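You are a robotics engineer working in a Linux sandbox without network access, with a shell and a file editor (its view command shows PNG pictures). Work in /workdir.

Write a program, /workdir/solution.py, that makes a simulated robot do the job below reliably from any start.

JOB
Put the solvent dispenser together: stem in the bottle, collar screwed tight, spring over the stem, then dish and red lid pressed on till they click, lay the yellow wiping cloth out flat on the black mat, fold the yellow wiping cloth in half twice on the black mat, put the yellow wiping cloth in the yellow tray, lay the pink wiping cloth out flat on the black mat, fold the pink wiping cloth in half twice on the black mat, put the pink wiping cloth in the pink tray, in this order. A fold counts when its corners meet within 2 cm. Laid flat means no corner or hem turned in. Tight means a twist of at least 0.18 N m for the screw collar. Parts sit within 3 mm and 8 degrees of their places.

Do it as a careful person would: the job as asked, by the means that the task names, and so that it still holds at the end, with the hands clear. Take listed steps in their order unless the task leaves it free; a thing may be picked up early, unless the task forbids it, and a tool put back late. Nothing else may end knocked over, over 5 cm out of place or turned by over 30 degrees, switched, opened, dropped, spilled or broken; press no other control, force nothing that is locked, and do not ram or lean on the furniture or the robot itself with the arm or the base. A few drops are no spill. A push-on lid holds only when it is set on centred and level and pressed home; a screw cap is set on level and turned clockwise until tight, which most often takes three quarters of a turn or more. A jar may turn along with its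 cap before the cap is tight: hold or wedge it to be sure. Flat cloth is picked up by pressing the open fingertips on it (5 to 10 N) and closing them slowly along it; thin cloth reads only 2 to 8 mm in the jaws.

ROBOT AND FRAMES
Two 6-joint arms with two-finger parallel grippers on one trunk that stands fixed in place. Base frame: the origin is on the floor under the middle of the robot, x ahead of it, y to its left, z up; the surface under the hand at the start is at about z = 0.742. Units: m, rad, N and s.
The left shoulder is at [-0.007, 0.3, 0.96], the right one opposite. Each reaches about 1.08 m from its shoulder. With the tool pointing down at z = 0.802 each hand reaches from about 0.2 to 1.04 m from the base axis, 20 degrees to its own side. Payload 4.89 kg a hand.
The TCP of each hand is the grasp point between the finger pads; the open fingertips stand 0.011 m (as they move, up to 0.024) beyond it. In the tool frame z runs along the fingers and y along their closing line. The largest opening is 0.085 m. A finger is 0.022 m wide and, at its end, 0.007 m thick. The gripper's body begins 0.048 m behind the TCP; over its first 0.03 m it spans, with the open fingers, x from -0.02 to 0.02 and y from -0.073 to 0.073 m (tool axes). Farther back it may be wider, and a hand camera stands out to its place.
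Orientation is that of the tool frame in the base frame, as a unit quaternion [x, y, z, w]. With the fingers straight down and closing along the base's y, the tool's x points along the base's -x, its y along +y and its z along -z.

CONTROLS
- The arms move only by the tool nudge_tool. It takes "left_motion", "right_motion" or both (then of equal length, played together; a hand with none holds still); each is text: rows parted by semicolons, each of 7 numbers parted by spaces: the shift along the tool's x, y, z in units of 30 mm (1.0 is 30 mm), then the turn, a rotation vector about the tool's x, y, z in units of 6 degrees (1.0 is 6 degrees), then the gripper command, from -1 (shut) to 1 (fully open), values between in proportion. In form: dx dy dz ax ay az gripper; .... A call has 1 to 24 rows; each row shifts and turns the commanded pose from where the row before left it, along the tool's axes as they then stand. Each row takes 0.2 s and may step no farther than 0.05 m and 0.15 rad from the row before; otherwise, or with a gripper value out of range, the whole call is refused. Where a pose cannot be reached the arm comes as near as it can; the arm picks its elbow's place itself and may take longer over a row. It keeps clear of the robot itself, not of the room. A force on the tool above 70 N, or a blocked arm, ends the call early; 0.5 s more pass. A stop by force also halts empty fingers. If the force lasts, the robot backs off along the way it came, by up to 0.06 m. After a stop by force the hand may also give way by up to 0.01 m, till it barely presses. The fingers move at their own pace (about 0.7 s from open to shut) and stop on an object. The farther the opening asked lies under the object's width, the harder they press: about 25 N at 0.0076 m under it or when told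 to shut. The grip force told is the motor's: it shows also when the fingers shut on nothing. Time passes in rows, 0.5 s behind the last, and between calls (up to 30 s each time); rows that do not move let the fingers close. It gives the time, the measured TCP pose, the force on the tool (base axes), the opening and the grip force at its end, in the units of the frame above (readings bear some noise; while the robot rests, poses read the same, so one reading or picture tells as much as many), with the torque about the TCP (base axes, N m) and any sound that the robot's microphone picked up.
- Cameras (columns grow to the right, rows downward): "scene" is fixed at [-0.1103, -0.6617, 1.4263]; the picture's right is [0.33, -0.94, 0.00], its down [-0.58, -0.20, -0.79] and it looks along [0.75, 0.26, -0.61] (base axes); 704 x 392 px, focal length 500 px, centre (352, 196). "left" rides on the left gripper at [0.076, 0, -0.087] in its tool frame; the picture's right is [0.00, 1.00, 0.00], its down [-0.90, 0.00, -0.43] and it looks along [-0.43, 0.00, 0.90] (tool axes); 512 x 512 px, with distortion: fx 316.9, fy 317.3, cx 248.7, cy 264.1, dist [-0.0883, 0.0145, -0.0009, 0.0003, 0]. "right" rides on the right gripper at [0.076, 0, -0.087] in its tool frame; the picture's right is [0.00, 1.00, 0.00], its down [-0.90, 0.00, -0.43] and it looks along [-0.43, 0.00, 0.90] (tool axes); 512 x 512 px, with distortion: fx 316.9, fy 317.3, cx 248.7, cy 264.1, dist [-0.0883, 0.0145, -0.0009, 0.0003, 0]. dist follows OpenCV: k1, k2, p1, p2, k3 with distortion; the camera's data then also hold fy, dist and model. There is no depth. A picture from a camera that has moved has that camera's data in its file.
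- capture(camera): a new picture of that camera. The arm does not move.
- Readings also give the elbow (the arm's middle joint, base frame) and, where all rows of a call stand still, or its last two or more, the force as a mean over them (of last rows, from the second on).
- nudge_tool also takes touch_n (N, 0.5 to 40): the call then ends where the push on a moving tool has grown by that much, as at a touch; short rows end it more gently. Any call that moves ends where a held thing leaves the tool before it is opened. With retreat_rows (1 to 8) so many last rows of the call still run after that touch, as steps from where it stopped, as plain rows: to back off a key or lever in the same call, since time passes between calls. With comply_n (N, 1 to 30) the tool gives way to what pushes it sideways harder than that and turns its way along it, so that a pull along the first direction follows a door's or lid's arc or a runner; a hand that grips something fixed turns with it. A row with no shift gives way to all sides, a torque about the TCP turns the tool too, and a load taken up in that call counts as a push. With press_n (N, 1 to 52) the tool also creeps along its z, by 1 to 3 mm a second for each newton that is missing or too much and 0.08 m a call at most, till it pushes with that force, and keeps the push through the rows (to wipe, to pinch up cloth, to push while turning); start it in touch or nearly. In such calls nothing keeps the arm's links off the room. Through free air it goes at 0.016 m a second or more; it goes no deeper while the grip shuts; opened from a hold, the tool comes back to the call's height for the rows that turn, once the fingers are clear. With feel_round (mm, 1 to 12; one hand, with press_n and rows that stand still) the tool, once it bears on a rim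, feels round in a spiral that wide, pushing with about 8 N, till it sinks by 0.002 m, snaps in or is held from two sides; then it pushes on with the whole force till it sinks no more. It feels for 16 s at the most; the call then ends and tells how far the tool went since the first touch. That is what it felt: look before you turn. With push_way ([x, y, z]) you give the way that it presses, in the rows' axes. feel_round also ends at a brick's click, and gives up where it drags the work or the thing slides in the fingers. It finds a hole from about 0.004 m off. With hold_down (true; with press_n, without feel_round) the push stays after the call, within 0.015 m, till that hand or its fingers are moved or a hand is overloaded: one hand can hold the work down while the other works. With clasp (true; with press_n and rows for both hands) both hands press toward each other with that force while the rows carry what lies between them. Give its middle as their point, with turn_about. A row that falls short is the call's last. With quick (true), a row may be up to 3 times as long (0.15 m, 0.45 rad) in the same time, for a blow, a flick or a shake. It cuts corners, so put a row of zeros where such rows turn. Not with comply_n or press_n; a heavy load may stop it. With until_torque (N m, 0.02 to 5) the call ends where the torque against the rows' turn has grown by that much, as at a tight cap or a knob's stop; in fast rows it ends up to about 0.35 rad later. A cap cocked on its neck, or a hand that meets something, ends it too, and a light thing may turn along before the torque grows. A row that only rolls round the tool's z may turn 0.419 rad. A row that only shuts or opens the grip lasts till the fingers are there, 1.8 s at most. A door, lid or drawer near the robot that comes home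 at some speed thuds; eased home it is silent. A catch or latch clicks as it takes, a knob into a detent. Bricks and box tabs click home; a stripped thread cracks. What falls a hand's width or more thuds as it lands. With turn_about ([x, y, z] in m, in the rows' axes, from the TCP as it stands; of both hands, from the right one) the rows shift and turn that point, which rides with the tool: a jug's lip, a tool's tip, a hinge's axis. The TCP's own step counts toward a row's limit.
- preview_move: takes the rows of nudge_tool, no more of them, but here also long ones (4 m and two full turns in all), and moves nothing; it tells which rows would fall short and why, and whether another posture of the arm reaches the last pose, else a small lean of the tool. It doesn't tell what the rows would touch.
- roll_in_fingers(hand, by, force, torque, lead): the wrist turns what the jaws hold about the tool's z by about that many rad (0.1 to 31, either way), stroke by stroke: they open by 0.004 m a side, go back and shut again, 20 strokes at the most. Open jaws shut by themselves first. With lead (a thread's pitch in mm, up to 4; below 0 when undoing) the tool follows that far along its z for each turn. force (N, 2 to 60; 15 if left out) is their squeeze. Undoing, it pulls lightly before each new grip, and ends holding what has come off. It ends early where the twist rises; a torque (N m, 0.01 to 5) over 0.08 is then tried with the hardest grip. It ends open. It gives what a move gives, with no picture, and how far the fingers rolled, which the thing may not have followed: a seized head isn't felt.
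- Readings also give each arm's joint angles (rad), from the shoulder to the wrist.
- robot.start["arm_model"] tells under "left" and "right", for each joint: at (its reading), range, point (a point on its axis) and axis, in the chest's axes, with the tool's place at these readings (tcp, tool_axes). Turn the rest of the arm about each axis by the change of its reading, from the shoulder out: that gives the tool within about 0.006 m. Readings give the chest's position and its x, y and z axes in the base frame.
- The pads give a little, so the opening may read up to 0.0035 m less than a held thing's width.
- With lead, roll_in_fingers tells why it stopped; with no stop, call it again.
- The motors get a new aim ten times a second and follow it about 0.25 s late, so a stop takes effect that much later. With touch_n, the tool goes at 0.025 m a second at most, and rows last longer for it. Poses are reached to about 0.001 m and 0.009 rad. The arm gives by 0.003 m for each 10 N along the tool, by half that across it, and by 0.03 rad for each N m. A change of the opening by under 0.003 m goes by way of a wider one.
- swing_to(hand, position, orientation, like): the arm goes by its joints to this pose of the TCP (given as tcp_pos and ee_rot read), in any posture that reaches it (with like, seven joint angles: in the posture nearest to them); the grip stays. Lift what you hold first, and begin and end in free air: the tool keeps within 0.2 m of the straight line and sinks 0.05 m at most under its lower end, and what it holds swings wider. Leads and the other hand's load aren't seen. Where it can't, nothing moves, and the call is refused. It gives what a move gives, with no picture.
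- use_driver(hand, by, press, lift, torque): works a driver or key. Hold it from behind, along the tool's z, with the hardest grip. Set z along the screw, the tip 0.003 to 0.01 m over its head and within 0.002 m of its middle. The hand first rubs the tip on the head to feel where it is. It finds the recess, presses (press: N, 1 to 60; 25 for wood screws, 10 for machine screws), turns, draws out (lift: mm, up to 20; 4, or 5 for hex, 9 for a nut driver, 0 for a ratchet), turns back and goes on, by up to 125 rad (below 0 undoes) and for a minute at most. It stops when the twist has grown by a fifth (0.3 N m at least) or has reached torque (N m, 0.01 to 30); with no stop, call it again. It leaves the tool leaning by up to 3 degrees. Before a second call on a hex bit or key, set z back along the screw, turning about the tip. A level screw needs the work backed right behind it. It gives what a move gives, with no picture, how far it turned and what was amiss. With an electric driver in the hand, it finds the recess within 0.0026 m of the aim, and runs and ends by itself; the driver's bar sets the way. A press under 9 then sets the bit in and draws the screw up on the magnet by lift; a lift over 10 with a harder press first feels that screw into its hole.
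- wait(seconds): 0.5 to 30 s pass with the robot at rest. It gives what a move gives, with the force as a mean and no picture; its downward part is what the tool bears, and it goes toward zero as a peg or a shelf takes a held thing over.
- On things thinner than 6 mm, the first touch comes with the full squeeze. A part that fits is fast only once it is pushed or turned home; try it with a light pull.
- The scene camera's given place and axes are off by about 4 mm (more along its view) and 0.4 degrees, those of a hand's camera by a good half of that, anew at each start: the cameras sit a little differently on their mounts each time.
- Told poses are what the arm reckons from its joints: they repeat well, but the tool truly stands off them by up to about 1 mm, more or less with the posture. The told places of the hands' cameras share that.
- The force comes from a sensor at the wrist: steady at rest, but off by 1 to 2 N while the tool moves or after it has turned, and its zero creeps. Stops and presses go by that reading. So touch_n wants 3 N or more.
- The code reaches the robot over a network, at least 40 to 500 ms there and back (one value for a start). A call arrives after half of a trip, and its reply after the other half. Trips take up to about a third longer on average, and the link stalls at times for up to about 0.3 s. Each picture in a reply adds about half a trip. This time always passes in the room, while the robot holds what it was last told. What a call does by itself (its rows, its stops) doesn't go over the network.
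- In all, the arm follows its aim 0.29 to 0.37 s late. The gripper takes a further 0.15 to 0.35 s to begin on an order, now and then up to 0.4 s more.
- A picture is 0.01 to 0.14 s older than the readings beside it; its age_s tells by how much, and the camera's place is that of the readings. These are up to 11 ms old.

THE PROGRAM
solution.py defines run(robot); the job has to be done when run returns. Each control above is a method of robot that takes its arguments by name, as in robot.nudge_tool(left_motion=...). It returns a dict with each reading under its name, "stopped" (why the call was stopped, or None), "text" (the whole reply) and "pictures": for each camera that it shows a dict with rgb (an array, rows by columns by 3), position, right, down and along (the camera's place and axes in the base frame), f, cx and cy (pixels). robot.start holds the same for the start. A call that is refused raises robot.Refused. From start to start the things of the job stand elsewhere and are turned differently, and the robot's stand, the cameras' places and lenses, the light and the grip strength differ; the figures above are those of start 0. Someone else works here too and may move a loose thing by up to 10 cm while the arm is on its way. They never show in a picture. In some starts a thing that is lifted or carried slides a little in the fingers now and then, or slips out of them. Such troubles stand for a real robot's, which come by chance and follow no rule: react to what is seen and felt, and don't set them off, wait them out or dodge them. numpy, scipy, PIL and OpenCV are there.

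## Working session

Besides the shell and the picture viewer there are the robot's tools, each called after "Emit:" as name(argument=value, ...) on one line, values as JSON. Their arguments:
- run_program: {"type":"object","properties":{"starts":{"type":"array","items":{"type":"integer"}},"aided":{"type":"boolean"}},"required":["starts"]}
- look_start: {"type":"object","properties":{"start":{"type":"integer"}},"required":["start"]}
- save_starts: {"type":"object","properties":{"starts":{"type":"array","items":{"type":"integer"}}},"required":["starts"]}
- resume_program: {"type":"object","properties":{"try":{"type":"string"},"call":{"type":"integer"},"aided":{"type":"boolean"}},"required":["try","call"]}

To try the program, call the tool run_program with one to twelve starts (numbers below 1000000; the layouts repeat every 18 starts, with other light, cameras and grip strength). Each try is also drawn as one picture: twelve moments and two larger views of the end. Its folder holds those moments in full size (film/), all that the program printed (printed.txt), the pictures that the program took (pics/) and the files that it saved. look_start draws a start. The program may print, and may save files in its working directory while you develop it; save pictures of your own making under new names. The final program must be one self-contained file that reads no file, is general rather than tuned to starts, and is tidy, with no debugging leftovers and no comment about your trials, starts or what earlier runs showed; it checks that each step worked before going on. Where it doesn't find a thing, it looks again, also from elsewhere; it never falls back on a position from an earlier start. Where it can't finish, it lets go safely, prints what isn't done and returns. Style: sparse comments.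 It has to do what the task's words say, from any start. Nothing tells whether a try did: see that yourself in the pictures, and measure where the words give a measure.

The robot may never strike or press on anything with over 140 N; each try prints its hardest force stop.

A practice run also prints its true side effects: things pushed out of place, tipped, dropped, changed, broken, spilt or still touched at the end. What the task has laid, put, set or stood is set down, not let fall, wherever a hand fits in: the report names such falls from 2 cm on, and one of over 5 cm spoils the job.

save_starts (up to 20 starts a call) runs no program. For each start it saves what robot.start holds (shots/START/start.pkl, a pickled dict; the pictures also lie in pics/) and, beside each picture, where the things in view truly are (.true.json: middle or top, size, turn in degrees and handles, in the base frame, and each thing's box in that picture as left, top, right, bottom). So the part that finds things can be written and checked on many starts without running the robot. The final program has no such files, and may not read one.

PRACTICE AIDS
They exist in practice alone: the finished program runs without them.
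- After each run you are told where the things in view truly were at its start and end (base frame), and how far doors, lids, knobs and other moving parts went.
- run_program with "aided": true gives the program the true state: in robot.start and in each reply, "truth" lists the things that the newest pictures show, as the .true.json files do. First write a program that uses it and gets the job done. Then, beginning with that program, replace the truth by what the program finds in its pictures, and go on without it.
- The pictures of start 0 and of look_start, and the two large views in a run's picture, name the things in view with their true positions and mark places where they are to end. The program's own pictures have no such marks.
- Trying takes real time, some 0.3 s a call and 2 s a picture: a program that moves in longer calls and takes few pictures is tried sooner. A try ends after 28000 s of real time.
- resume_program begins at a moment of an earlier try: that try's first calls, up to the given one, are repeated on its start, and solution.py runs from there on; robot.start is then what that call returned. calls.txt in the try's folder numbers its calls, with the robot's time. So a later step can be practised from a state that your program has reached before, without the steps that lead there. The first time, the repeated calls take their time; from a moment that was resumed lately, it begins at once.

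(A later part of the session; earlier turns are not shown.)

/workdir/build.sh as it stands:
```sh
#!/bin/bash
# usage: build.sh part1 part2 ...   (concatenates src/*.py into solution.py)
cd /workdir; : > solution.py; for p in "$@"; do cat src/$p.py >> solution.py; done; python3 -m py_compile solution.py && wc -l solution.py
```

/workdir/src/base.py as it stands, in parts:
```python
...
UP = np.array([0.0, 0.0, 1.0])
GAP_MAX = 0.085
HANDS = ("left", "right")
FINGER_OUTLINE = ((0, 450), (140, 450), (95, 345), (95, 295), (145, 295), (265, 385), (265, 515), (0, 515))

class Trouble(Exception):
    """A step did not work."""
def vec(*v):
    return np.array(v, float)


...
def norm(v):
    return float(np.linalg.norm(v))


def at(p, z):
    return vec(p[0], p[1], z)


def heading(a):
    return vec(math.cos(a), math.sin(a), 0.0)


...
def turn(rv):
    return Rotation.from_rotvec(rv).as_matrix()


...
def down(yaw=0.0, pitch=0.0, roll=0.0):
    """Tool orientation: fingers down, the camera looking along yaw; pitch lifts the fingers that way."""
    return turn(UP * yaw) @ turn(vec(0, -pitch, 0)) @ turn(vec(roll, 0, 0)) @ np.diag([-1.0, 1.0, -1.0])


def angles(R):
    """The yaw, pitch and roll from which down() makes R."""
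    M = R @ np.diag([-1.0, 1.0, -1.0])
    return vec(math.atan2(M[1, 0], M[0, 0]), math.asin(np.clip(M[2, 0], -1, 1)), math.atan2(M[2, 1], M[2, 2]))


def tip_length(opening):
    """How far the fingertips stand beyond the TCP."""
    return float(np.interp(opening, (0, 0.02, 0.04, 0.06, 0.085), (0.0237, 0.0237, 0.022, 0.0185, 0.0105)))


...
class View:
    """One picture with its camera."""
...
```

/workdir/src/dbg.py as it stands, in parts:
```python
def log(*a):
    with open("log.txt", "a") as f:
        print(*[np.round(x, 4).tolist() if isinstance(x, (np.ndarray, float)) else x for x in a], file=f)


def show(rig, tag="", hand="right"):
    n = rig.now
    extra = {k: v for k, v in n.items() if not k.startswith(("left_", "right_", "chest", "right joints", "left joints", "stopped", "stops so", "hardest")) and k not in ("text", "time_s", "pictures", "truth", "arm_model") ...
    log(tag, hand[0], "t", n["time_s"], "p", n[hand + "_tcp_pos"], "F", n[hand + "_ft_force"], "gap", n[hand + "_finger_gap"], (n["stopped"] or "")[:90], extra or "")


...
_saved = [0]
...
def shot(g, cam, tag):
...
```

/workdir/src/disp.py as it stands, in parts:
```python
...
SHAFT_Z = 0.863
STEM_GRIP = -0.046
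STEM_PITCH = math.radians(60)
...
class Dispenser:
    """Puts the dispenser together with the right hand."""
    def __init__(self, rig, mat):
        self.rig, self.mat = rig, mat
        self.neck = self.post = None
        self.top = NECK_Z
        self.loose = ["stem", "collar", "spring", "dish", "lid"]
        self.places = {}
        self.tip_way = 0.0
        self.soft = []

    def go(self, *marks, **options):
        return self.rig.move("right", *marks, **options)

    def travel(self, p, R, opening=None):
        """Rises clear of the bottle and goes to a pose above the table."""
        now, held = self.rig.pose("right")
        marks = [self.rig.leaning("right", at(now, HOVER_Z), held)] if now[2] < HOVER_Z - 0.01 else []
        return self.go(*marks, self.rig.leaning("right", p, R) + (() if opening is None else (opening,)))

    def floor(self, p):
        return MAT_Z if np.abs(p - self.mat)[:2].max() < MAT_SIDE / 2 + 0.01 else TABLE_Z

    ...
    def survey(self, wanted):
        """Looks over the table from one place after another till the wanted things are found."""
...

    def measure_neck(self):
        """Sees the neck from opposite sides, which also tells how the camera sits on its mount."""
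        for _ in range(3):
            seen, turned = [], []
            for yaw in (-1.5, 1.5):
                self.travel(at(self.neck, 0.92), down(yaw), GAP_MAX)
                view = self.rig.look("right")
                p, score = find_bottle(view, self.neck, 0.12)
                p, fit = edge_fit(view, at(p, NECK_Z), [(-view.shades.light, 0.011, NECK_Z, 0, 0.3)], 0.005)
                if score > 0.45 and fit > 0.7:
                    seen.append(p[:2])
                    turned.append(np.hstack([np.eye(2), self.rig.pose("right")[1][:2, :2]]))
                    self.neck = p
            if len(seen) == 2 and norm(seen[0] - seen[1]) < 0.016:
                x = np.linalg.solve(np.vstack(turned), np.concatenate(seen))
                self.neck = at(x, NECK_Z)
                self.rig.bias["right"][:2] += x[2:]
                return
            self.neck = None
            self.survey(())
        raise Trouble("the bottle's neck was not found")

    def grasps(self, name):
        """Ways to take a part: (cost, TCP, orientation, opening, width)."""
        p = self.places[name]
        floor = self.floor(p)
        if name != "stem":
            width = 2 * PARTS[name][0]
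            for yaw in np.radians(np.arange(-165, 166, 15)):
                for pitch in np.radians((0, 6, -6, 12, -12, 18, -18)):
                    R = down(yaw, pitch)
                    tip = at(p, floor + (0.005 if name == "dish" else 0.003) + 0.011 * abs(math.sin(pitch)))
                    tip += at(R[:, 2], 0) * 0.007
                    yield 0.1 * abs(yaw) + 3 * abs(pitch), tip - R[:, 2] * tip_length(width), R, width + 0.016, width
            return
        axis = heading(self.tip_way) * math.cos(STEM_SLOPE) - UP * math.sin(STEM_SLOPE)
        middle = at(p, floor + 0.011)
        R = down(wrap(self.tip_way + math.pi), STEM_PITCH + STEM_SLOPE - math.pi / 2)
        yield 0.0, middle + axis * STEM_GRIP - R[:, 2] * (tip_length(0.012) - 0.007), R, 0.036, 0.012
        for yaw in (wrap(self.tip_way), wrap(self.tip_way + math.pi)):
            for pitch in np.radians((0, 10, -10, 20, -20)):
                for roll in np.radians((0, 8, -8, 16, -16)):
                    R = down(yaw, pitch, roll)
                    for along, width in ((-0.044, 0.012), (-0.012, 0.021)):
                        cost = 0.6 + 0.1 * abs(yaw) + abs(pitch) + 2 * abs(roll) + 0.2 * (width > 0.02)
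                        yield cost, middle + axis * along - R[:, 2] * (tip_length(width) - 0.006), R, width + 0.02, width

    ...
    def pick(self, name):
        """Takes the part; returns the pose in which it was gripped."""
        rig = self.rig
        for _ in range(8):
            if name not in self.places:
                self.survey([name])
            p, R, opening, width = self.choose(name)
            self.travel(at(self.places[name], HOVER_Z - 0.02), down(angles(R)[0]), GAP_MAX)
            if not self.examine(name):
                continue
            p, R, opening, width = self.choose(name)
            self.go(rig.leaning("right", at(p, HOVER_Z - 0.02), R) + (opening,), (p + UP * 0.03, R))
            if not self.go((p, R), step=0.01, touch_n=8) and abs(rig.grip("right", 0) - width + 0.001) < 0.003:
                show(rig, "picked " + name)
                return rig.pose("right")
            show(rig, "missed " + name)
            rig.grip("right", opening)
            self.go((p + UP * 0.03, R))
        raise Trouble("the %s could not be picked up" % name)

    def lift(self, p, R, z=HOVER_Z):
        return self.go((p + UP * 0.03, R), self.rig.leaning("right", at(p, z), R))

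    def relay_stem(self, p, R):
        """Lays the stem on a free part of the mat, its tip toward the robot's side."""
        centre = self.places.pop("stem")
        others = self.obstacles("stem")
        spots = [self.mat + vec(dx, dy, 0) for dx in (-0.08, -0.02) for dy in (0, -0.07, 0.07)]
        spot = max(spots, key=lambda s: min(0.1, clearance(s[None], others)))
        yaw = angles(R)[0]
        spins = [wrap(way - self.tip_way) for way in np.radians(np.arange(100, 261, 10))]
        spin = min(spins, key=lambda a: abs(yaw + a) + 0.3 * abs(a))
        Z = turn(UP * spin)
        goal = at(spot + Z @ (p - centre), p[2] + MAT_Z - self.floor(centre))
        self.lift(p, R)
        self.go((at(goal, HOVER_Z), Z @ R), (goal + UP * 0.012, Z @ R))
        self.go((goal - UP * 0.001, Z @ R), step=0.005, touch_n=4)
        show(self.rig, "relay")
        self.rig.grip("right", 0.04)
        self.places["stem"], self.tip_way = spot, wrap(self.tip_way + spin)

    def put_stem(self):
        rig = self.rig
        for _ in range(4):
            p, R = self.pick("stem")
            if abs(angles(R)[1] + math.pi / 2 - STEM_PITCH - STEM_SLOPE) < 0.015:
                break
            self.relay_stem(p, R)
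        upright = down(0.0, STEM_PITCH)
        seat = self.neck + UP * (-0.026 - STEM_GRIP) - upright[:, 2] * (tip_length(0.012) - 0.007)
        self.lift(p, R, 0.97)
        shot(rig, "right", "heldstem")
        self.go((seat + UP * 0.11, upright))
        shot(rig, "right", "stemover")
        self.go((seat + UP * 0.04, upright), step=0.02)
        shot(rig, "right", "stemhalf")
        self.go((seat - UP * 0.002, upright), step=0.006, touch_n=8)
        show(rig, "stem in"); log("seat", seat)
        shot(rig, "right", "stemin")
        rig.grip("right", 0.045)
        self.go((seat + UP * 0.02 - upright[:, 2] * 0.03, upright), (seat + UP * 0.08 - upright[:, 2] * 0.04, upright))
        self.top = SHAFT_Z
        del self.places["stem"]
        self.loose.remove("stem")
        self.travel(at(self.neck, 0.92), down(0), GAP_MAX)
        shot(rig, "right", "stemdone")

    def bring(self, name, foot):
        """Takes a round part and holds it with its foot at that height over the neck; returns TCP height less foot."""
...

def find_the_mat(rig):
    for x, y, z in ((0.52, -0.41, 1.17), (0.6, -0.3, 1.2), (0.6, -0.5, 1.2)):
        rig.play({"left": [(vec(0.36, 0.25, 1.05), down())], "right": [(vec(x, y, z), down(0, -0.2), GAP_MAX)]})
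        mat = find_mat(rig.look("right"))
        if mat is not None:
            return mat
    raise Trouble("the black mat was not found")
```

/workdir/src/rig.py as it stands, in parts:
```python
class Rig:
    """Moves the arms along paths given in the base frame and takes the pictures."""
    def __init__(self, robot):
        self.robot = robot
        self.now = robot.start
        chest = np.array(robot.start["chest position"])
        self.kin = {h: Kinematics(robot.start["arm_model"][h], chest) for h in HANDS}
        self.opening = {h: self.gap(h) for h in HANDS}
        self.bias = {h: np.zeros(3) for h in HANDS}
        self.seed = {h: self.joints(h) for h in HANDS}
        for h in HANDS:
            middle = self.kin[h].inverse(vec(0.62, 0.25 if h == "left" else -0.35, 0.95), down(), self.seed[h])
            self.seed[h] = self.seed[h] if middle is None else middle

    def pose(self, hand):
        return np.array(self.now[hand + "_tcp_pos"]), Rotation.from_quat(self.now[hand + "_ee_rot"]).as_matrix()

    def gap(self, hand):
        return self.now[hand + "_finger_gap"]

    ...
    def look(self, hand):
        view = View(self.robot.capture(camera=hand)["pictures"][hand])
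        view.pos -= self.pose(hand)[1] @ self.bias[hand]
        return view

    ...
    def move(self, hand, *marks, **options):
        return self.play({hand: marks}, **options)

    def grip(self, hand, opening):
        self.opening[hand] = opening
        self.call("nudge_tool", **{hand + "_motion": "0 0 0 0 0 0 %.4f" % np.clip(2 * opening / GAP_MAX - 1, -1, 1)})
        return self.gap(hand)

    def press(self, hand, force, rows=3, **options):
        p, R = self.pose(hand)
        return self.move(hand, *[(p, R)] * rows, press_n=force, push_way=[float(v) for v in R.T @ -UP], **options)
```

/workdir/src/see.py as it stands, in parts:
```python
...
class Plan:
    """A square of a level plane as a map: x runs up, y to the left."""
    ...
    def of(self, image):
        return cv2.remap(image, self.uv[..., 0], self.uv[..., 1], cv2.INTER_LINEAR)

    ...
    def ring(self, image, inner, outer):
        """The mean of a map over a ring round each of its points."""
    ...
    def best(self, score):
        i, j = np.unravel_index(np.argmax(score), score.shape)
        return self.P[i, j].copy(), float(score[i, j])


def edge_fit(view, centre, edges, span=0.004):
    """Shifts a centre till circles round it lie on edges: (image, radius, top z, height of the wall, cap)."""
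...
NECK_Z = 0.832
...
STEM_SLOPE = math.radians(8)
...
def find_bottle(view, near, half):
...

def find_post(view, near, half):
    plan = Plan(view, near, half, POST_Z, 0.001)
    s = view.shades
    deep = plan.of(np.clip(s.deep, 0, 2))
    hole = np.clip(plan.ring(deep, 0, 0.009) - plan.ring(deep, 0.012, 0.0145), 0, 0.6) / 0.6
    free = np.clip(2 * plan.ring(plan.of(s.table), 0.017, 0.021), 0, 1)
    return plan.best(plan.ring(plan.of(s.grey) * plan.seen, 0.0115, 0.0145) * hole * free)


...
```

View /workdir/tmp/a.png

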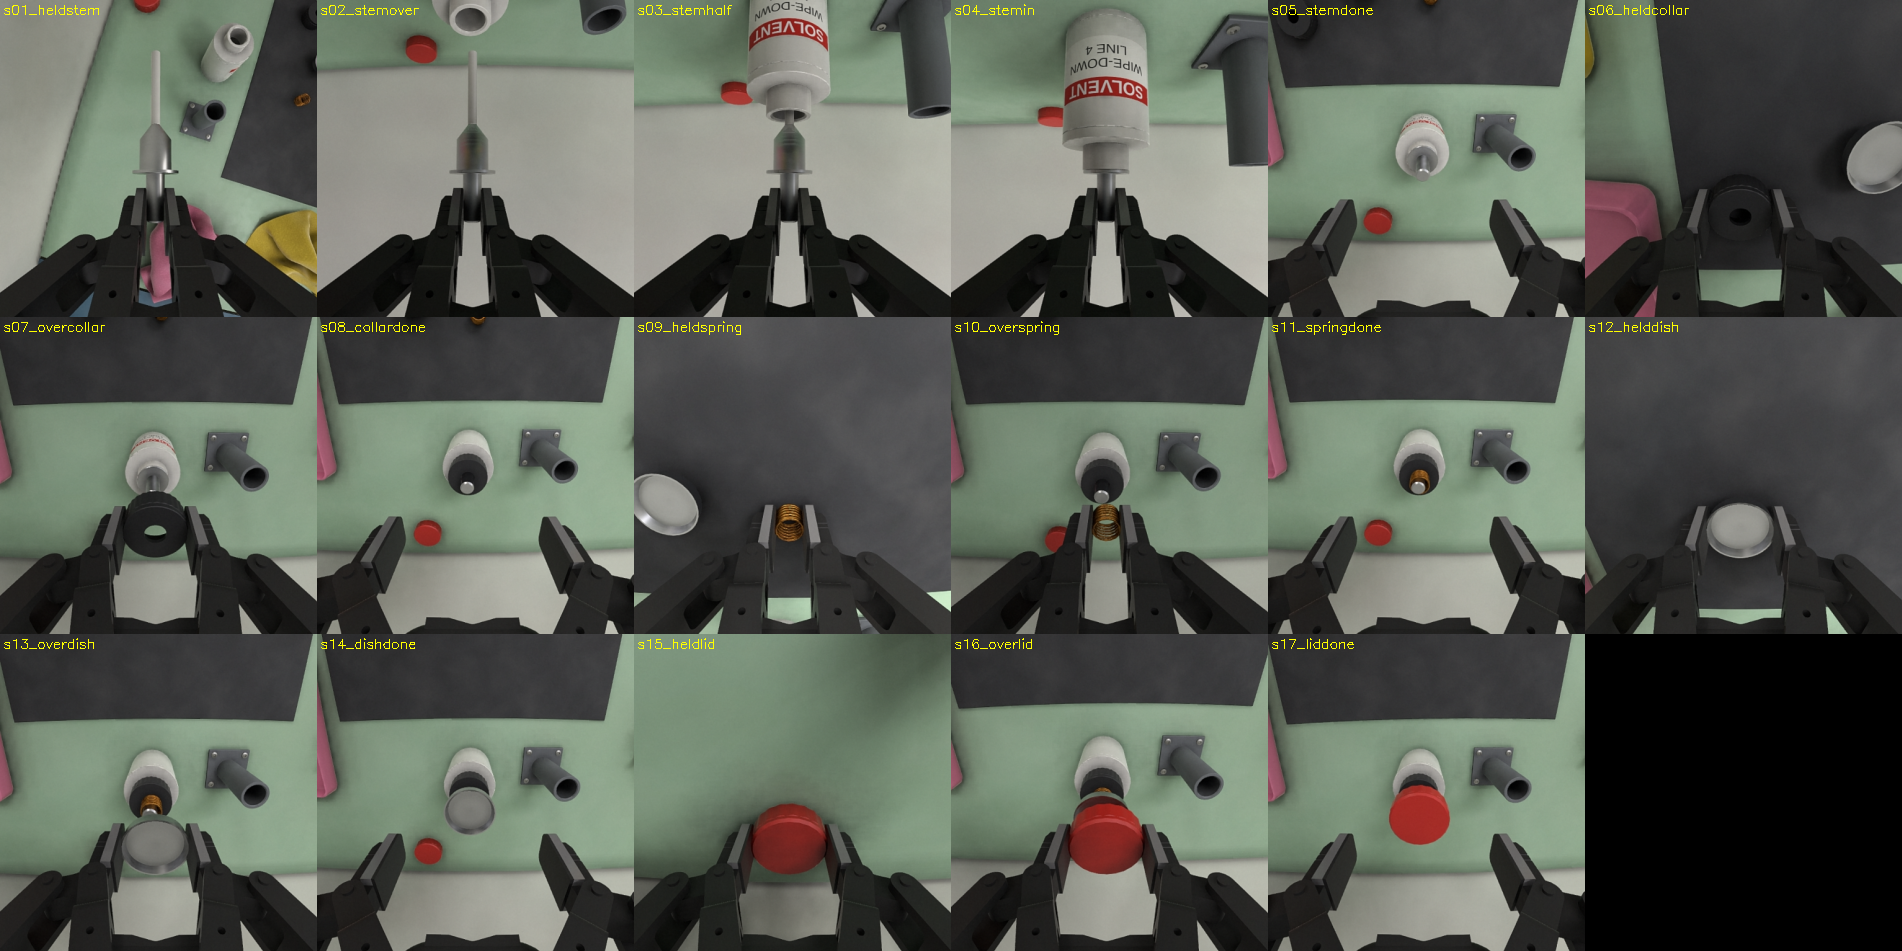

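```bash
cd /workdir
cut -c1-200 runs/009_start1/calls.txt | sed -n '36,50p'; grep -n -i -E "sound|click" runs/009_start*/calls.txt runs/009_start*/log.txt | cut -c1-200 | head; grep -E "missed|picked dish" runs/009_start15/log.txt | head -3;  cut -c1-200 runs/009_start8/calls.txt | tail -22 | head -14
```

```text
36 70.6 s capture
37 73.1 s nudge_tool
38 75.4 s nudge_tool
39 77.9 s nudge_tool
40 78.3 s capture
41 80.4 s nudge_tool
42 82.9 s nudge_tool
43 83.4 s capture
44 85.1 s nudge_tool
45 87.6 s nudge_tool
46 105.3 s nudge_tool
47 138.8 s roll_in_fingers
48 140.4 s nudge_tool
49 145.9 s nudge_tool
50 146.3 s capture
missed dish r t 158.4 p [0.9676, -0.3884, 0.8003] F [-0.5, 3.2, 6.1] gap 0.058 stopped in row 20 (right hand): the force on the tool changed by as much as was asked; the 
missed dish r t 174.1 p [0.9677, -0.389, 0.7901] F [-0.2, -0.8, -2.4] gap 0.058 stopped in row 10 (right hand): the force on the tool changed by as much as was asked; the 
missed dish r t 182.9 p [0.9678, -0.3878, 0.7753] F [0.5, 0.4, 0.5] gap 0.058 stopped in row 3 (right hand): the force on the tool changed by as much as was asked; the  
64 157.8 s capture
65 159.5 s nudge_tool
66 160.9 s nudge_tool
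67 167.2 s nudge_tool
68 168.7 s nudge_tool
69 171.0 s nudge_tool
70 171.3 s capture
71 173.5 s nudge_tool
72 173.8 s capture
73 176.2 s nudge_tool
74 178.4 s nudge_tool
75 180.6 s nudge_tool
76 180.9 s capture
77 182.9 s nudge_tool
```

```bash
cd /workdir && cat > src/x5.py <<'E'

def run(robot):
    log(list(robot.start))
    rig = Rig(robot)
    def tell(tag):
        n = rig.now
        log(tag, n["time_s"], n["right_tcp_pos"], "yaw %.2f" % angles(rig.pose("right")[1])[0], "F", n["right_ft_force"], "T", n["right_torque"], n["right_finger_gap"], n["right_grip_force"], (n["stopped"] or "")[:200], [l for l in n["text"].split("\n") if not l.startswith(("left", "right", "time", "chest", "stopped"))])
    def things():
        r = robot.capture(camera="scene")
        log([(t["name"], t.get("centre"), t.get("yaw"), t.get("tilt")) for t in r["truth"] if t["name"] in ("dispenser bottle", "screw collar")])
    tell("start"); things()
    rig.opening["right"] = 0
    for stroke in range(3):
        p, R = rig.pose("right")
        rig.grip("right", 0.052)
        rig.move("right", (p, down(2.6)), swing=0.4)
        rig.grip("right", 0); tell("regrip")
        rig.press("right", 20); tell("press")
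        for k in range(5):
            p, R = rig.pose("right")
            rig.move("right", (p, turn(-UP * 1.0) @ R), swing=0.2, press_n=20, until_torque=0.6); tell("turn")
            if k % 2 == 0: things()
            if rig.now["stopped"]: return
E
./build.sh base see rig dbg disp x5
```

```text
834 solution.py
```

Emit:
resume_program(try="009_start1", call=45, aided=true)

```text
start 1: the program ran to its end; ended at 155 s after 37 calls; force stops 0; side effects: wk bottle is still touched; wk collar is still touched; picture: runs/010_start1/film.png
truly, at the start (base frame, m): pump stem middle [0.771, -0.471, 0.751], turned 133.0 degrees; bronze spring middle [0.828, -0.275, 0.748], turned 158.0 degrees; screw collar middle [0.781, -0.147, 0.749], turned -117.0 degrees; steel dish middle [0.634, -0.402, 0.751], turned 28.0 degrees; red dust lid middle [0.896, -0.061, 0.748], turned 48.0 degrees; yellow wiping cloth middle [0.468, -0.056, 0.757], its own corners [[0.391, 0.037, 0.741], [0.408, -0.067, 0.741], [0.425, -0.113, 0.749], [0.597, -0.003, 0.741]], 33% lying open; black mat top [0.55, -0.335, 0.742], turned -90.0 degrees; yellow tray top [0.48, -0.623, 0.744], turned -98.0 degrees; pink wiping cloth middle [0.737, -0.014, 0.761], its own corners [[0.722, -0.013, 0.741], [0.788, -0.104, 0.754], [0.719, -0.009, 0.775], [0.736, 0.104, 0.741]], 28% lying open; pink tray top [0.699, -0.633, 0.744], turned -89.0 degrees; brass thumb nut middle [0.557, 0.167, 0.748], turned -90.0 degrees; brass thumb nut middle [0.495, 0.167, 0.748], turned -90.0 degrees; mist hood middle [0.557, 0.228, 0.765], turned -90.0 degrees; blue battery cell middle [0.7, 0.164, 0.753], turned -90.0 degrees; mist hood middle [0.495, 0.228, 0.765], turned -90.0 degrees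; red link plug middle [0.62, 0.23, 0.752], turned -90.0 degrees
truly, at the end (base frame, m): pump stem middle [0.799, -0.327, 0.807], turned 126.0 degrees; bronze spring middle [0.828, -0.275, 0.748], turned 158.0 degrees; screw collar middle [0.799, -0.327, 0.832], turned 20.0 degrees; steel dish middle [0.634, -0.402, 0.751], turned 28.0 degrees; red dust lid middle [0.896, -0.061, 0.748], turned 48.0 degrees; yellow wiping cloth middle [0.468, -0.056, 0.757], its own corners [[0.391, 0.037, 0.741], [0.408, -0.067, 0.741], [0.425, -0.113, 0.749], [0.597, -0.003, 0.741]], 33% lying open; black mat top [0.55, -0.335, 0.742], turned -90.0 degrees; yellow tray top [0.48, -0.623, 0.744], turned -98.0 degrees; pink wiping cloth middle [0.737, -0.014, 0.761], its own corners [[0.722, -0.013, 0.741], [0.788, -0.104, 0.754], [0.719, -0.009, 0.775], [0.736, 0.104, 0.741]], 28% lying open; pink tray top [0.699, -0.633, 0.744], turned -89.0 degrees; dispenser bottle middle [0.799, -0.327, 0.786], turned -15.0 degrees; mist hood middle [0.495, 0.228, 0.765], turned -90.0 degrees; mist hood middle [0.495, 0.29, 0.765], turned -90.0 degrees; pink tray middle [0.699, -0.633, 0.755], turned -89.0 degrees; brass thumb nut middle [0.495, 0.167, 0.748], turned -90.0 degrees; mist hood middle [0.557, 0.228, 0.765], turned -90.0 degrees
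```

```bash
cd /workdir && cut -c1-330 runs/010_start1/log.txt
```

```text
['stopped', 'text', 'time_s', 'left_tcp_pos', 'left_ee_rot', 'left_ft_force', 'left_torque', 'left_finger_gap', 'left_grip_force', 'left_joint angles', 'left_elbow', 'right_tcp_pos', 'right_ee_rot', 'right_ft_force', 'right_torque', 'right_finger_gap', 'right_grip_force', 'right_joint angles', 'right_elbow', "right joints allow 
start 87.6 [0.791, -0.3335, 0.8512] yaw 0.00 F [0.0, 1.0, 2.2] T [-0.14, 0.01, -0.01] 0.038 40.4 stopped in row 8 (right hand): the force on the tool changed by as much as was asked; the commanded pose now lies on the row's line, as far along as the tool got []
[('screw collar', [0.79, -0.334, 0.835], -73.0, 0), ('dispenser bottle', [0.79, -0.334, 0.786], -90.0, 0)]
regrip 95.1 [0.7911, -0.333, 0.8512] yaw 2.60 F [2.4, -8.4, -4.3] T [1.17, 0.27, 0.03] 0.038 40.6  []
press 96.8 [0.7919, -0.3329, 0.8508] yaw 2.60 F [-2.1, -8.7, 20.9] T [1.19, 0.4, 0.04] 0.038 40.0  []
turn 98.8 [0.7921, -0.3329, 0.8503] yaw 1.60 F [-0.9, -6.5, 19.9] T [0.88, 0.15, 0.06] 0.038 39.5  []
[('screw collar', [0.791, -0.334, 0.834], -131.0, 0), ('dispenser bottle', [0.791, -0.334, 0.786], -90.0, 0)]
turn 101.6 [0.7923, -0.333, 0.8499] yaw 0.60 F [-1.4, -3.0, 19.5] T [0.15, 0.02, 0.04] 0.038 39.6  []
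turn 103.7 [0.7924, -0.3329, 0.8494] yaw -0.40 F [-2.0, 2.0, 20.6] T [-0.4, -0.07, 0.03] 0.038 40.0  []
[('screw collar', [0.792, -0.334, 0.833], 114.0, 0), ('dispenser bottle', [0.792, -0.334, 0.786], -91.0, 0)]
turn 106.5 [0.7925, -0.3332, 0.849] yaw -1.40 F [-2.0, 6.9, 20.7] T [-0.93, -0.12, 0.02] 0.038 39.4  []
turn 108.6 [0.7923, -0.3331, 0.8485] yaw -2.40 F [-2.7, 8.7, 20.6] T [-1.13, 0.05, 0.0] 0.038 40.0  []
[('screw collar', [0.792, -0.334, 0.832], 0.0, 0), ('dispenser bottle', [0.792, -0.334, 0.786], -91.0, 0)]
regrip 117.8 [0.7915, -0.3327, 0.8413] yaw 2.60 F [1.9, -7.4, -3.7] T [1.05, 0.19, 0.03] 0.0388 40.2  []
press 119.6 [0.7921, -0.3327, 0.8403] yaw 2.60 F [-1.4, -7.6, 18.4] T [1.1, 0.24, 0.04] 0.0388 40.3  []
turn 121.6 [0.7929, -0.3331, 0.8389] yaw 1.61 F [0.7, -6.4, 19.1] T [0.95, 0.2, 0.39] 0.0388 40.1  []
[('screw collar', [0.792, -0.335, 0.832], -57.0, 0), ('dispenser bottle', [0.792, -0.335, 0.786], -98.0, 0)]
turn 124.5 [0.7932, -0.3334, 0.8388] yaw 0.61 F [1.0, -4.4, 20.7] T [0.42, 0.17, 0.32] 0.0388 40.1  []
turn 126.5 [0.7934, -0.3323, 0.8391] yaw -0.38 F [0.9, 2.6, 21.5] T [-0.32, -0.11, 0.35] 0.0388 40.7  []
[('screw collar', [0.792, -0.333, 0.832], -171.0, 0), ('dispenser bottle', [0.792, -0.333, 0.786], 150.0, 0)]
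turn 129.3 [0.7927, -0.3326, 0.8392] yaw -1.39 F [-2.4, 6.2, 22.7] T [-0.71, -0.12, 0.3] 0.0388 40.1  []
turn 131.3 [0.7935, -0.3316, 0.8388] yaw -2.39 F [1.1, 11.7, 20.2] T [-1.13, -0.25, 0.26] 0.0388 40.0  []
[('screw collar', [0.793, -0.332, 0.832], 74.0, 0), ('dispenser bottle', [0.793, -0.332, 0.786], 37.0, 0)]
regrip 140.3 [0.7919, -0.3341, 0.839] yaw 2.59 F [-1.9, -10.9, 14.0] T [1.22, 0.11, 0.03] 0.0384 41.4  []
press 142.1 [0.7919, -0.3343, 0.8389] yaw 2.59 F [-4.3, -10.7, 19.7] T [1.2, 0.1, 0.01] 0.0384 40.5  []
turn 144.3 [0.7932, -0.3339, 0.839] yaw 1.60 F [2.2, -8.2, 21.2] T [0.8, 0.12, 0.35] 0.0384 41.0  []
[('screw collar', [0.793, -0.343, 0.832], -111.0, 0), ('dispenser bottle', [0.793, -0.343, 0.786], -148.0, 0)]
turn 147.1 [0.7941, -0.333, 0.839] yaw 0.60 F [2.7, -3.4, 20.5] T [0.34, -0.08, 0.38] 0.0384 40.9  []
turn 149.2 [0.794, -0.3334, 0.839] yaw -0.40 F [4.6, 1.1, 19.6] T [-0.31, -0.26, 0.29] 0.0384 41.0  []
[('screw collar', [0.786, -0.331, 0.832], 134.0, 0), ('dispenser bottle', [0.786, -0.331, 0.786], 98.0, 0)]
turn 152.0 [0.7937, -0.3331, 0.839] yaw -1.40 F [2.2, 6.1, 21.0] T [-0.95, -0.33, 0.29] 0.0384 40.9  []
turn 154.1 [0.7942, -0.3321, 0.8391] yaw -2.41 F [2.4, 11.4, 20.8] T [-1.26, -0.56, 0.13] 0.0384 40.4  []
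[('screw collar', [0.799, -0.327, 0.832], 20.0, 0), ('dispenser bottle', [0.799, -0.327, 0.786], -15.0, 0)]
```

```bash
cd /workdir
cat >> src/dbg.py <<'E'


def tell(rig, tag, h="right"):
    n = rig.now
    log(tag, n["time_s"], n[h + "_tcp_pos"], "yaw %.2f" % angles(rig.pose(h)[1])[0], "F", n[h + "_ft_force"], "Tz", n[h + "_torque"][2], "gap", n[h + "_finger_gap"], (n["stopped"] or "")[15:110], [l[:120] for l in n["text"].split("\n") if not l.startswith(("left", "right", "time", "chest", "stopped"))] or "")


def things(rig, *names):
    r = rig.robot.capture(camera="scene")
    log("   ", [(t["name"].split()[-1], t.get("centre"), t.get("yaw"), t.get("tilt")) for t in r.get("truth", []) if any(k in t["name"] for k in names)])
E
cat > src/x5.py <<'E'

def run(robot):
    rig = Rig(robot)
    log([k for k in robot.start if not k.startswith("left")])
    d = Dispenser(rig, vec(0.6, -0.335, 0.742)); d.neck = vec(0.8412, -0.336, NECK_Z); d.top = 0.88; d.loose = ["lid"]; d.places["lid"] = vec(0.99, -0.41, 0.75); rig.bias["right"] = vec(-0.0035, 0.0007, 0)
    rig.opening["right"] = 0
    p, R = rig.pose("right")
    rig.move("right", (p + UP * 0.005, R), (at(d.neck + vec(0.0003, 0, 0), p[2] + 0.005), R))
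    rig.move("right", (at(d.neck + vec(0.0003, 0, 0), p[2] - 0.015), R), step=0.004, touch_n=4); tell(rig, "sink"); things(rig, "dish")
    for f in (6, 10):
        rig.press("right", f, rows=5); tell(rig, "press"); things(rig, "dish")
    rig.grip("right", 0.06); tell(rig, "open"); things(rig, "dish")
    def push(z):
        rig.move("right", (at(d.neck, z + 0.02), down()))
        rig.grip("right", 0.0)
        rig.move("right", (at(d.neck, z - 0.025), down()), step=0.005, touch_n=4); tell(rig, "touch")
        for f in (10, 20, 30, 40):
            rig.press("right", f, rows=5); tell(rig, "press"); things(rig, "dish", "lid", "spring")
        rig.move("right", (at(d.neck, 0.94), down()))
        things(rig, "dish", "lid", "spring")
    push(0.90)
    h = d.bring("lid", 0.885)
    p, R = rig.pose("right")
    rig.move("right", (p - UP * 0.03, R), step=0.004, touch_n=4); tell(rig, "sink"); things(rig, "lid"); log(h)
    for f in (6, 10):
        rig.press("right", f, rows=5); tell(rig, "press"); things(rig, "lid")
    rig.grip("right", 0.065); tell(rig, "open")
    push(0.91)
E
./build.sh base see rig dbg disp x5
```

```text
849 solution.py
```

Emit:
resume_program(try="009_start8", call=65, aided=true)

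```text
start 8: the program ran to its end; ended at 229 s after 52 calls; force stops 0; side effects: none; picture: runs/011_start8/film.png
truly, at the start (base frame, m): pump stem middle [0.902, -0.174, 0.751], turned -162.0 degrees; bronze spring middle [0.681, -0.325, 0.75], turned -69.0 degrees; screw collar middle [0.7, -0.475, 0.751], turned 87.0 degrees; steel dish middle [0.664, -0.397, 0.751], turned 22.0 degrees; red dust lid middle [0.99, -0.41, 0.748], turned 31.0 degrees; yellow wiping cloth middle [0.563, -0.063, 0.756], its own corners [[0.515, 0.022, 0.746], [0.502, -0.079, 0.741], [0.51, -0.123, 0.749], [0.693, -0.013, 0.741]], 34% lying open; black mat top [0.6, -0.335, 0.742], turned -90.0 degrees; yellow tray top [0.53, -0.643, 0.744], turned -90.0 degrees; pink wiping cloth middle [0.793, -0.013, 0.762], its own corners [[0.778, -0.011, 0.741], [0.822, -0.096, 0.767], [0.77, -0.019, 0.795], [0.824, 0.082, 0.741]], 24% lying open; pink tray top [0.776, -0.631, 0.744], turned -94.0 degrees; brass thumb nut middle [0.545, 0.167, 0.748], turned -90.0 degrees; brass thumb nut middle [0.607, 0.167, 0.748], turned -90.0 degrees; mist hood middle [0.545, 0.228, 0.765], turned -90.0 degrees; mist hood middle [0.607, 0.228, 0.765], turned -90.0 degrees; red link plug middle [0.67, 0.23, 0.752], turned -90.0 degrees; blue battery cell middle [0.75, 0.164, 0.753], turned -90.0 degrees
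truly, at the end (base frame, m): pump stem middle [0.844, -0.337, 0.807], turned -102.0 degrees; bronze spring middle [0.845, -0.336, 0.85], turned -100.0 degrees; screw collar middle [0.844, -0.337, 0.832], turned -66.0 degrees; steel dish middle [0.845, -0.336, 0.868], turned 22.0 degrees; red dust lid middle [0.845, -0.336, 0.873], turned 31.0 degrees; yellow wiping cloth middle [0.563, -0.063, 0.756], its own corners [[0.515, 0.022, 0.746], [0.502, -0.079, 0.741], [0.51, -0.123, 0.749], [0.693, -0.013, 0.741]], 34% lying open; black mat top [0.6, -0.335, 0.742], turned -90.0 degrees; yellow tray top [0.53, -0.643, 0.744], turned -90.0 degrees; pink wiping cloth middle [0.793, -0.013, 0.762], its own corners [[0.778, -0.011, 0.741], [0.822, -0.096, 0.767], [0.77, -0.019, 0.795], [0.824, 0.082, 0.741]], 24% lying open; pink tray top [0.776, -0.631, 0.744], turned -94.0 degrees; dispenser bottle middle [0.844, -0.337, 0.786], turned 74.0 degrees; mist hood middle [0.545, 0.228, 0.765], turned -90.0 degrees; mist hood middle [0.545, 0.29, 0.765], turned -90.0 degrees; pink tray middle [0.776, -0.631, 0.755], turned -94.0 degrees; brass thumb nut middle [0.545, 0.167, 0.748], turned -90.0 degrees; mist hood middle [0.607, 0.228, 0.765], turned -90.0 degrees
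```

```bash
cd /workdir && cut -c1-260 runs/011_start8/log.txt
```

```text
['stopped', 'text', 'time_s', 'right_tcp_pos', 'right_ee_rot', 'right_ft_force', 'right_torque', 'right_finger_gap', 'right_grip_force', 'right_joint angles', 'right_elbow', "right joints allow a turn about the tool's z of", 'chest position', 'chest axes', 'tr
sink 162.8 [0.8417, -0.3361, 0.8885] yaw 0.01 F [-0.2, 0.3, 0.7] Tz -0.02 gap 0.0416 6 (right hand): the force on the tool changed by as much as was asked; the commanded pose now l 
    [('dish', [0.841, -0.336, 0.871], 22.0, 0)]
press 165.3 [0.8414, -0.3361, 0.8847] yaw 0.01 F [-0.8, 0.1, 6.0] Tz -0.01 gap 0.0416  
    [('dish', [0.841, -0.336, 0.868], 22.0, 0)]
press 167.8 [0.8417, -0.3361, 0.8847] yaw 0.01 F [-1.1, 0.3, 9.4] Tz 0.0 gap 0.0416  
    [('dish', [0.841, -0.336, 0.868], 22.0, 0)]
open 170.3 [0.8417, -0.3361, 0.8848] yaw 0.01 F [-0.2, 0.4, 0.1] Tz 0.01 gap 0.0599  
    [('dish', [0.841, -0.336, 0.868], 22.0, 0)]
touch 175.6 [0.8407, -0.3354, 0.9017] yaw -0.00 F [-0.5, -0.1, 2.0] Tz 0.0 gap 0.0 5 (right hand): the force on the tool changed by as much as was asked; the commanded pose now l 
press 177.5 [0.841, -0.3353, 0.9015] yaw -0.00 F [-1.4, -0.1, 9.8] Tz 0.01 gap 0.0  
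    [('spring', [0.842, -0.336, 0.85], -100.0, 0), ('dish', [0.842, -0.336, 0.868], 22.0, 0), ('lid', [0.99, -0.41, 0.748], 31.0, 0)]
press 180.0 [0.8412, -0.3357, 0.9015] yaw -0.00 F [-2.7, 0.6, 20.2] Tz -0.01 gap 0.0  
    [('spring', [0.843, -0.336, 0.85], -100.0, 0), ('dish', [0.842, -0.336, 0.867], 22.0, 0), ('lid', [0.99, -0.41, 0.748], 31.0, 0)]
press 182.4 [0.8414, -0.3358, 0.9013] yaw -0.00 F [-2.8, 1.0, 30.4] Tz 0.0 gap 0.0  
    [('spring', [0.843, -0.336, 0.849], -100.0, 0), ('dish', [0.842, -0.336, 0.867], 22.0, 0), ('lid', [0.99, -0.41, 0.748], 31.0, 0)]
press 184.9 [0.842, -0.3356, 0.9011] yaw -0.00 F [-3.7, 1.0, 39.8] Tz 0.0 gap 0.0  
    [('spring', [0.844, -0.336, 0.849], -100.0, 0), ('dish', [0.843, -0.336, 0.867], 22.0, 0), ('lid', [0.99, -0.41, 0.748], 31.0, 0)]
    [('spring', [0.844, -0.336, 0.85], -100.0, 0), ('dish', [0.843, -0.336, 0.868], 22.0, 0), ('lid', [0.99, -0.41, 0.748], 31.0, 0)]
picked lid r t 196.2 p [0.9889, -0.41, 0.764] F [0.1, -0.1, -0.2] gap 0.0468  
sink 203.9 [0.8407, -0.3361, 0.8994] yaw 0.00 F [0.1, 0.1, -1.0] Tz 0.0 gap 0.0468 5 (right hand): the force on the tool changed by as much as was asked; the commanded pose now l 
    [('lid', [0.841, -0.336, 0.884], 32.0, 13)]
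0.024
press 206.4 [0.8405, -0.3362, 0.891] yaw 0.00 F [-1.2, 0.0, 5.5] Tz 0.01 gap 0.0468  
    [('lid', [0.841, -0.336, 0.875], 32.0, 11)]
press 208.9 [0.8414, -0.3361, 0.8891] yaw 0.00 F [0.0, -0.4, 9.8] Tz 0.01 gap 0.0468  
    [('lid', [0.843, -0.336, 0.874], 32.0, 4)]
open 211.8 [0.841, -0.336, 0.8902] yaw 0.00 F [-0.3, -0.3, -0.4] Tz 0.0 gap 0.0652  
touch 217.0 [0.841, -0.3353, 0.9071] yaw 0.00 F [-0.3, -0.2, 2.2] Tz 0.01 gap 0.0 6 (right hand): the force on the tool changed by as much as was asked; the commanded pose now l 
press 219.0 [0.8414, -0.3352, 0.9066] yaw 0.00 F [-1.0, 0.1, 10.1] Tz 0.02 gap 0.0  
    [('spring', [0.844, -0.336, 0.85], -100.0, 0), ('dish', [0.843, -0.336, 0.868], 22.0, 0), ('lid', [0.844, -0.336, 0.874], 31.0, 0)]
press 221.4 [0.8415, -0.335, 0.9053] yaw 0.00 F [-1.7, -0.3, 19.0] Tz 0.01 gap 0.0  ['heard: snap']
    [('spring', [0.844, -0.336, 0.85], -100.0, 0), ('dish', [0.844, -0.336, 0.868], 22.0, 0), ('lid', [0.844, -0.336, 0.873], 31.0, 0)]
press 224.1 [0.8418, -0.3355, 0.9049] yaw -0.00 F [-2.1, 1.1, 29.9] Tz 0.0 gap 0.0  
    [('spring', [0.844, -0.336, 0.849], -100.0, 0), ('dish', [0.844, -0.336, 0.867], 22.0, 0), ('lid', [0.844, -0.336, 0.873], 31.0, 0)]
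press 226.6 [0.8427, -0.3353, 0.9046] yaw -0.00 F [-3.4, 1.6, 40.8] Tz 0.0 gap 0.0  
    [('spring', [0.845, -0.336, 0.849], -100.0, 0), ('dish', [0.845, -0.336, 0.867], 22.0, 0), ('lid', [0.845, -0.336, 0.873], 31.0, 0)]
    [('spring', [0.845, -0.336, 0.85], -100.0, 0), ('dish', [0.845, -0.336, 0.868], 22.0, 0), ('lid', [0.845, -0.336, 0.873], 31.0, 0)]
```

```bash
cd /workdir && python3 - <<'E'
s=open('src/disp.py').read()
a=s.index("    def measure_neck(self):"); b=s.index("    def grasps(self")
s=s[:a]+'''    def calibrate(self):
        """Sees the neck from three sides, which also tells how the camera sits on its mount."""
        for _ in range(3):
            seen, effects = [], []
            for yaw, beyond in ((-1.5, 0.0), (0.0, 0.0), (1.5, 0.0), (1.5, 0.075)):
                self.travel(at(self.neck + heading(yaw) * beyond, 0.925), down(yaw), GAP_MAX)
                view = self.rig.look("right")
                p, score = find_bottle(view, self.neck, 0.12)
                p, fit = edge_fit(view, at(p, NECK_Z), [(-view.shades.light, 0.011, NECK_Z, 0, 0.3)], 0.005)
                if score > 0.4 and fit > 0.7:
                    ray = p - view.pos
                    seen.append(p[:2])
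                    effects.append(np.c_[np.eye(2), np.c_[np.eye(2), -ray[:2] / ray[2]] @ self.rig.pose("right")[1]])
                    self.neck = p
            if len(seen) == 4:
                x = np.linalg.lstsq(np.vstack(effects), np.concatenate(seen), rcond=None)[0]
                log("calib", x, np.vstack(effects) @ x - np.concatenate(seen))
                if np.abs(np.vstack(effects) @ x - np.concatenate(seen)).max() < 0.001 and norm(x[2:]) < 0.012:
                    self.neck = at(x, NECK_Z)
                    self.rig.bias["right"] += x[2:]
                    return
            self.neck = None
            self.survey(())
        raise Trouble("the bottle's neck was not found")

'''+s[b:]
a=s.index("    def put_stem(self):"); b=s.index("def find_the_mat")
s=s[:a]+'''    def aim(self, R):
        """Measures where the bottle stands now, by what is on top of it."""
        for attempt in range(4):
            self.travel(at(self.neck + vec(0.035, 0, 0), 0.935 + 0.04 * (attempt == 1)), R)
            view = self.rig.look("right")
            keep(self.rig, "aim")
            p, fit = edge_fit(view, self.neck, top_edges(view, self.fitted), 0.008)
            log("aim", self.fitted[-1:], p, fit)
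            if fit > 0.45 and norm(p - self.neck) < 0.007:
                self.neck = p
                return view
            self.neck = p if fit > 0.45 else at(find_white(view, self.neck, 0.13)[0], NECK_Z)
        raise Trouble("the bottle was not found again")

    def done(self, name, top):
        self.fitted.append(name)
        self.loose.remove(name)
        self.places.pop(name, None)
        self.top = top

    def put_stem(self):
        rig = self.rig
        for _ in range(4):
            p, R = self.pick("stem")
            if abs(angles(R)[1] + math.pi / 2 - STEM_PITCH - STEM_SLOPE) < 0.015:
                break
            self.relay_stem(p, R)
        rig.look("right"); keep(rig, "gripstem")
        self.lift(p, R)
        self.aim(down(0.0))
        upright = down(0.0, STEM_PITCH)
        seat = self.neck + UP * (-0.026 - STEM_GRIP) - upright[:, 2] * (tip_length(0.012) - 0.007)
        self.go((seat + UP * 0.115, down(0.0, 0.4)), (seat + UP * 0.105, upright))
        rig.look("right"); keep(rig, "overstem")
        self.go((seat + UP * 0.035, upright), step=0.02)
        self.go((seat - UP * 0.002, upright), step=0.006, touch_n=5)
        tell(rig, "stem in"); log("seat", seat)
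        rig.grip("right", 0.045)
        self.go((seat + UP * 0.02 - upright[:, 2] * 0.03, upright), (seat + UP * 0.08 - upright[:, 2] * 0.04, upright))
        self.done("stem", SHAFT_Z)

    def bring(self, name, meets, rests):
        """Takes a round part and lowers it over the bottle, from where its foot meets it to where it rests."""
        rig = self.rig
        p, R = self.pick(name)
        centre = self.places.pop(name)
        rig.look("right"); keep(rig, "grip" + name)
        offset = turn(UP * -angles(R)[0]) @ (p - at(centre, self.floor(centre))) * vec(1, 0, 1)
        self.lift(p, R)
        R = down(0.0, angles(R)[1])
        self.aim(R)
        self.go((at(self.neck, 0.895) + offset, R), (at(self.neck, meets + 0.005) + offset, R), step=0.025)
        self.go((at(self.neck, rests - 0.003) + offset, R), step=0.004, touch_n=4)
        tell(rig, "sink %.4f" % (rig.pose("right")[0][2] - offset[2] - rests))
        for _ in range(2):
            if rig.pose("right")[0][2] - offset[2] < rests + 0.002:
                break
            rig.press("right", 8, **(dict(feel_round=3) if _ else {}))
            tell(rig, "feel %.4f" % (rig.pose("right")[0][2] - offset[2] - rests))
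        rig.ease("right")

    def put_collar(self):
        rig = self.rig
        self.bring("collar", 0.847, 0.8255)
        axis = at(self.neck, 0.8495)
        for stroke in range(4):
            rig.grip("right", 0.054)
            self.go((axis, down(2.7)), swing=0.4)
            rig.grip("right", 0)
            rig.press("right", 22); tell(rig, "press")
            p = rig.pose("right")[0]
            stopped = self.go((p, down(-2.7)), swing=0.25, press_n=22, until_torque=0.25); tell(rig, "turn")
            rig.ease("right")
            if stopped:
                break
        rig.grip("right", 0.06)
        self.done("collar", SHAFT_Z)

    def push_home(self, z):
        rig = self.rig
        self.go((at(self.neck, z + 0.04), down()))
        rig.grip("right", 0)
        self.go((at(self.neck, z + 0.02), down()), step=0.005, touch_n=4); tell(rig, "touch")
        for f in (15, 28, 40):
            rig.press("right", f, rows=5); tell(rig, "push %.4f" % (rig.pose("right")[0][2] - 0.0237 - z))
            if "snap" in rig.now["text"]:
                break
        rig.ease("right")

    def assemble(self):
        rig = self.rig
        self.survey(self.loose)
        self.calibrate()
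        self.put_stem()
        self.put_collar(); things(rig, "bottle", "collar")
        self.bring("spring", 0.863, 0.841)
        rig.grip("right", 0.04); self.done("spring", SHAFT_Z)
        self.bring("dish", 0.863, 0.8585)
        rig.grip("right", 0.06); self.done("dish", 0.878)
        self.push_home(0.8778); things(rig, "bottle", "dish")
        self.bring("lid", 0.878, 0.866)
        rig.grip("right", 0.065); self.done("lid", 0.882)
        self.push_home(0.882)
        self.aim(down())


'''+s[b:]
s=s.replace('''        self.places = {}
''','''        self.fitted = []
        self.places = {}
''')
s=s.replace('show(rig, "picked " + name)','tell(rig, "picked " + name)').replace('show(rig, "missed " + name)','tell(rig, "missed " + name)').replace('        show(self.rig, "relay")\n','')
open('src/disp.py','w').write(s)
s=open('src/see.py').read()
s=s.replace('''def find_post(''','''def find_white(view, near, half):
    """Roughly where the bottle stands, whatever is on it."""
    plan = Plan(view, near, half + 0.04, 0.8, 0.002)
    white = plan.of(view.shades.metal) * plan.seen
    filled = np.maximum(white, 0.7 * plan.of(1 - view.shades.table) * plan.seen)
    return plan.best(plan.ring(white, 0.02, 0.028) + plan.ring(filled, 0, 0.02) - 1.5 * plan.ring(white, 0.04, 0.05))


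def top_edges(view, fitted):
    """The circles by which the bottle is measured when these parts are on it."""
    s = view.shades
    if "lid" in fitted:
        return [(s.warm, 0.0235, 0.881, 0.016, 0.5)]
    if "dish" in fitted:
        return [(s.metal, 0.021, 0.8775, 0, 0.7)]
    if "collar" in fitted:
        return [(-s.light, 0.0195, 0.841, 0.018, 0.35)]
    if "stem" in fitted:
        return [(1 - s.table, 0.028, 0.813, 0.07, 0.8)]
    return [(-s.light, 0.011, NECK_Z, 0, 0.3)]


def find_post(''')
open('src/see.py','w').write(s)
s=open('src/rig.py').read()
s=s.replace('''        return self.move(hand, *[(p, R)] * rows, press_n=force, push_way=[float(v) for v in R.T @ -UP], **options)
''','''        self.pushing[hand] = force
        return self.move(hand, *[(p, R)] * rows, press_n=force, push_way=[float(v) for v in R.T @ -UP], **options)

    def ease(self, hand):
        """Takes the push of the last press off."""
        p, R = self.pose(hand)
        if self.pushing[hand]:
            self.move(hand, (p + UP * GIVE * self.pushing[hand], R))
        self.pushing[hand] = 0
''').replace('''        self.seed = {h: self.j''','''        self.pushing = {h: 0 for h in HANDS}
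        self.seed = {h: self.j''').replace('''        view = View(self.robot.capture(camera=hand)["pictures"][hand])
''','''        self.shot = self.robot.capture(camera=hand)
        view = View(self.shot["pictures"][hand])
''')
open('src/rig.py','w').write(s)
s=open('src/base.py').read()
s=s.replace("GAP_MAX = 0.085\n","GAP_MAX = 0.085\nGIVE = 0.0003\n")
open('src/base.py','w').write(s)
E
cat >> src/dbg.py <<'E'


def keep(g, tag):
    cam, d = next(iter(g.shot["pictures"].items()))
    _saved[0] += 1
    name = "s%02d_%s" % (_saved[0], tag)
    cv2.imwrite(name + ".png", d["rgb"][:, :, ::-1])
    meta = {k: (v.tolist() if isinstance(v, np.ndarray) else v) for k, v in d.items() if k != "rgb"}
    meta["truth"] = g.shot.get("truth", [])
    meta["tcp"], meta["tool"] = [x.tolist() for x in g.pose(cam)]
    meta["position"] = (np.array(d["position"]) - g.pose(cam)[1] @ g.bias[cam]).tolist()
    meta["gap"] = g.gap(cam)
    json.dump(meta, open(name + ".json", "w"), default=str)
E
cat > src/x5.py <<'E'

def run(robot):
    rig = Rig(robot)
    try:
        Dispenser(rig, find_the_mat(rig)).assemble()
    except Trouble as e:
        log("TROUBLE", e)
E
./build.sh base see rig dbg disp x5
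```

```text
905 solution.py
```

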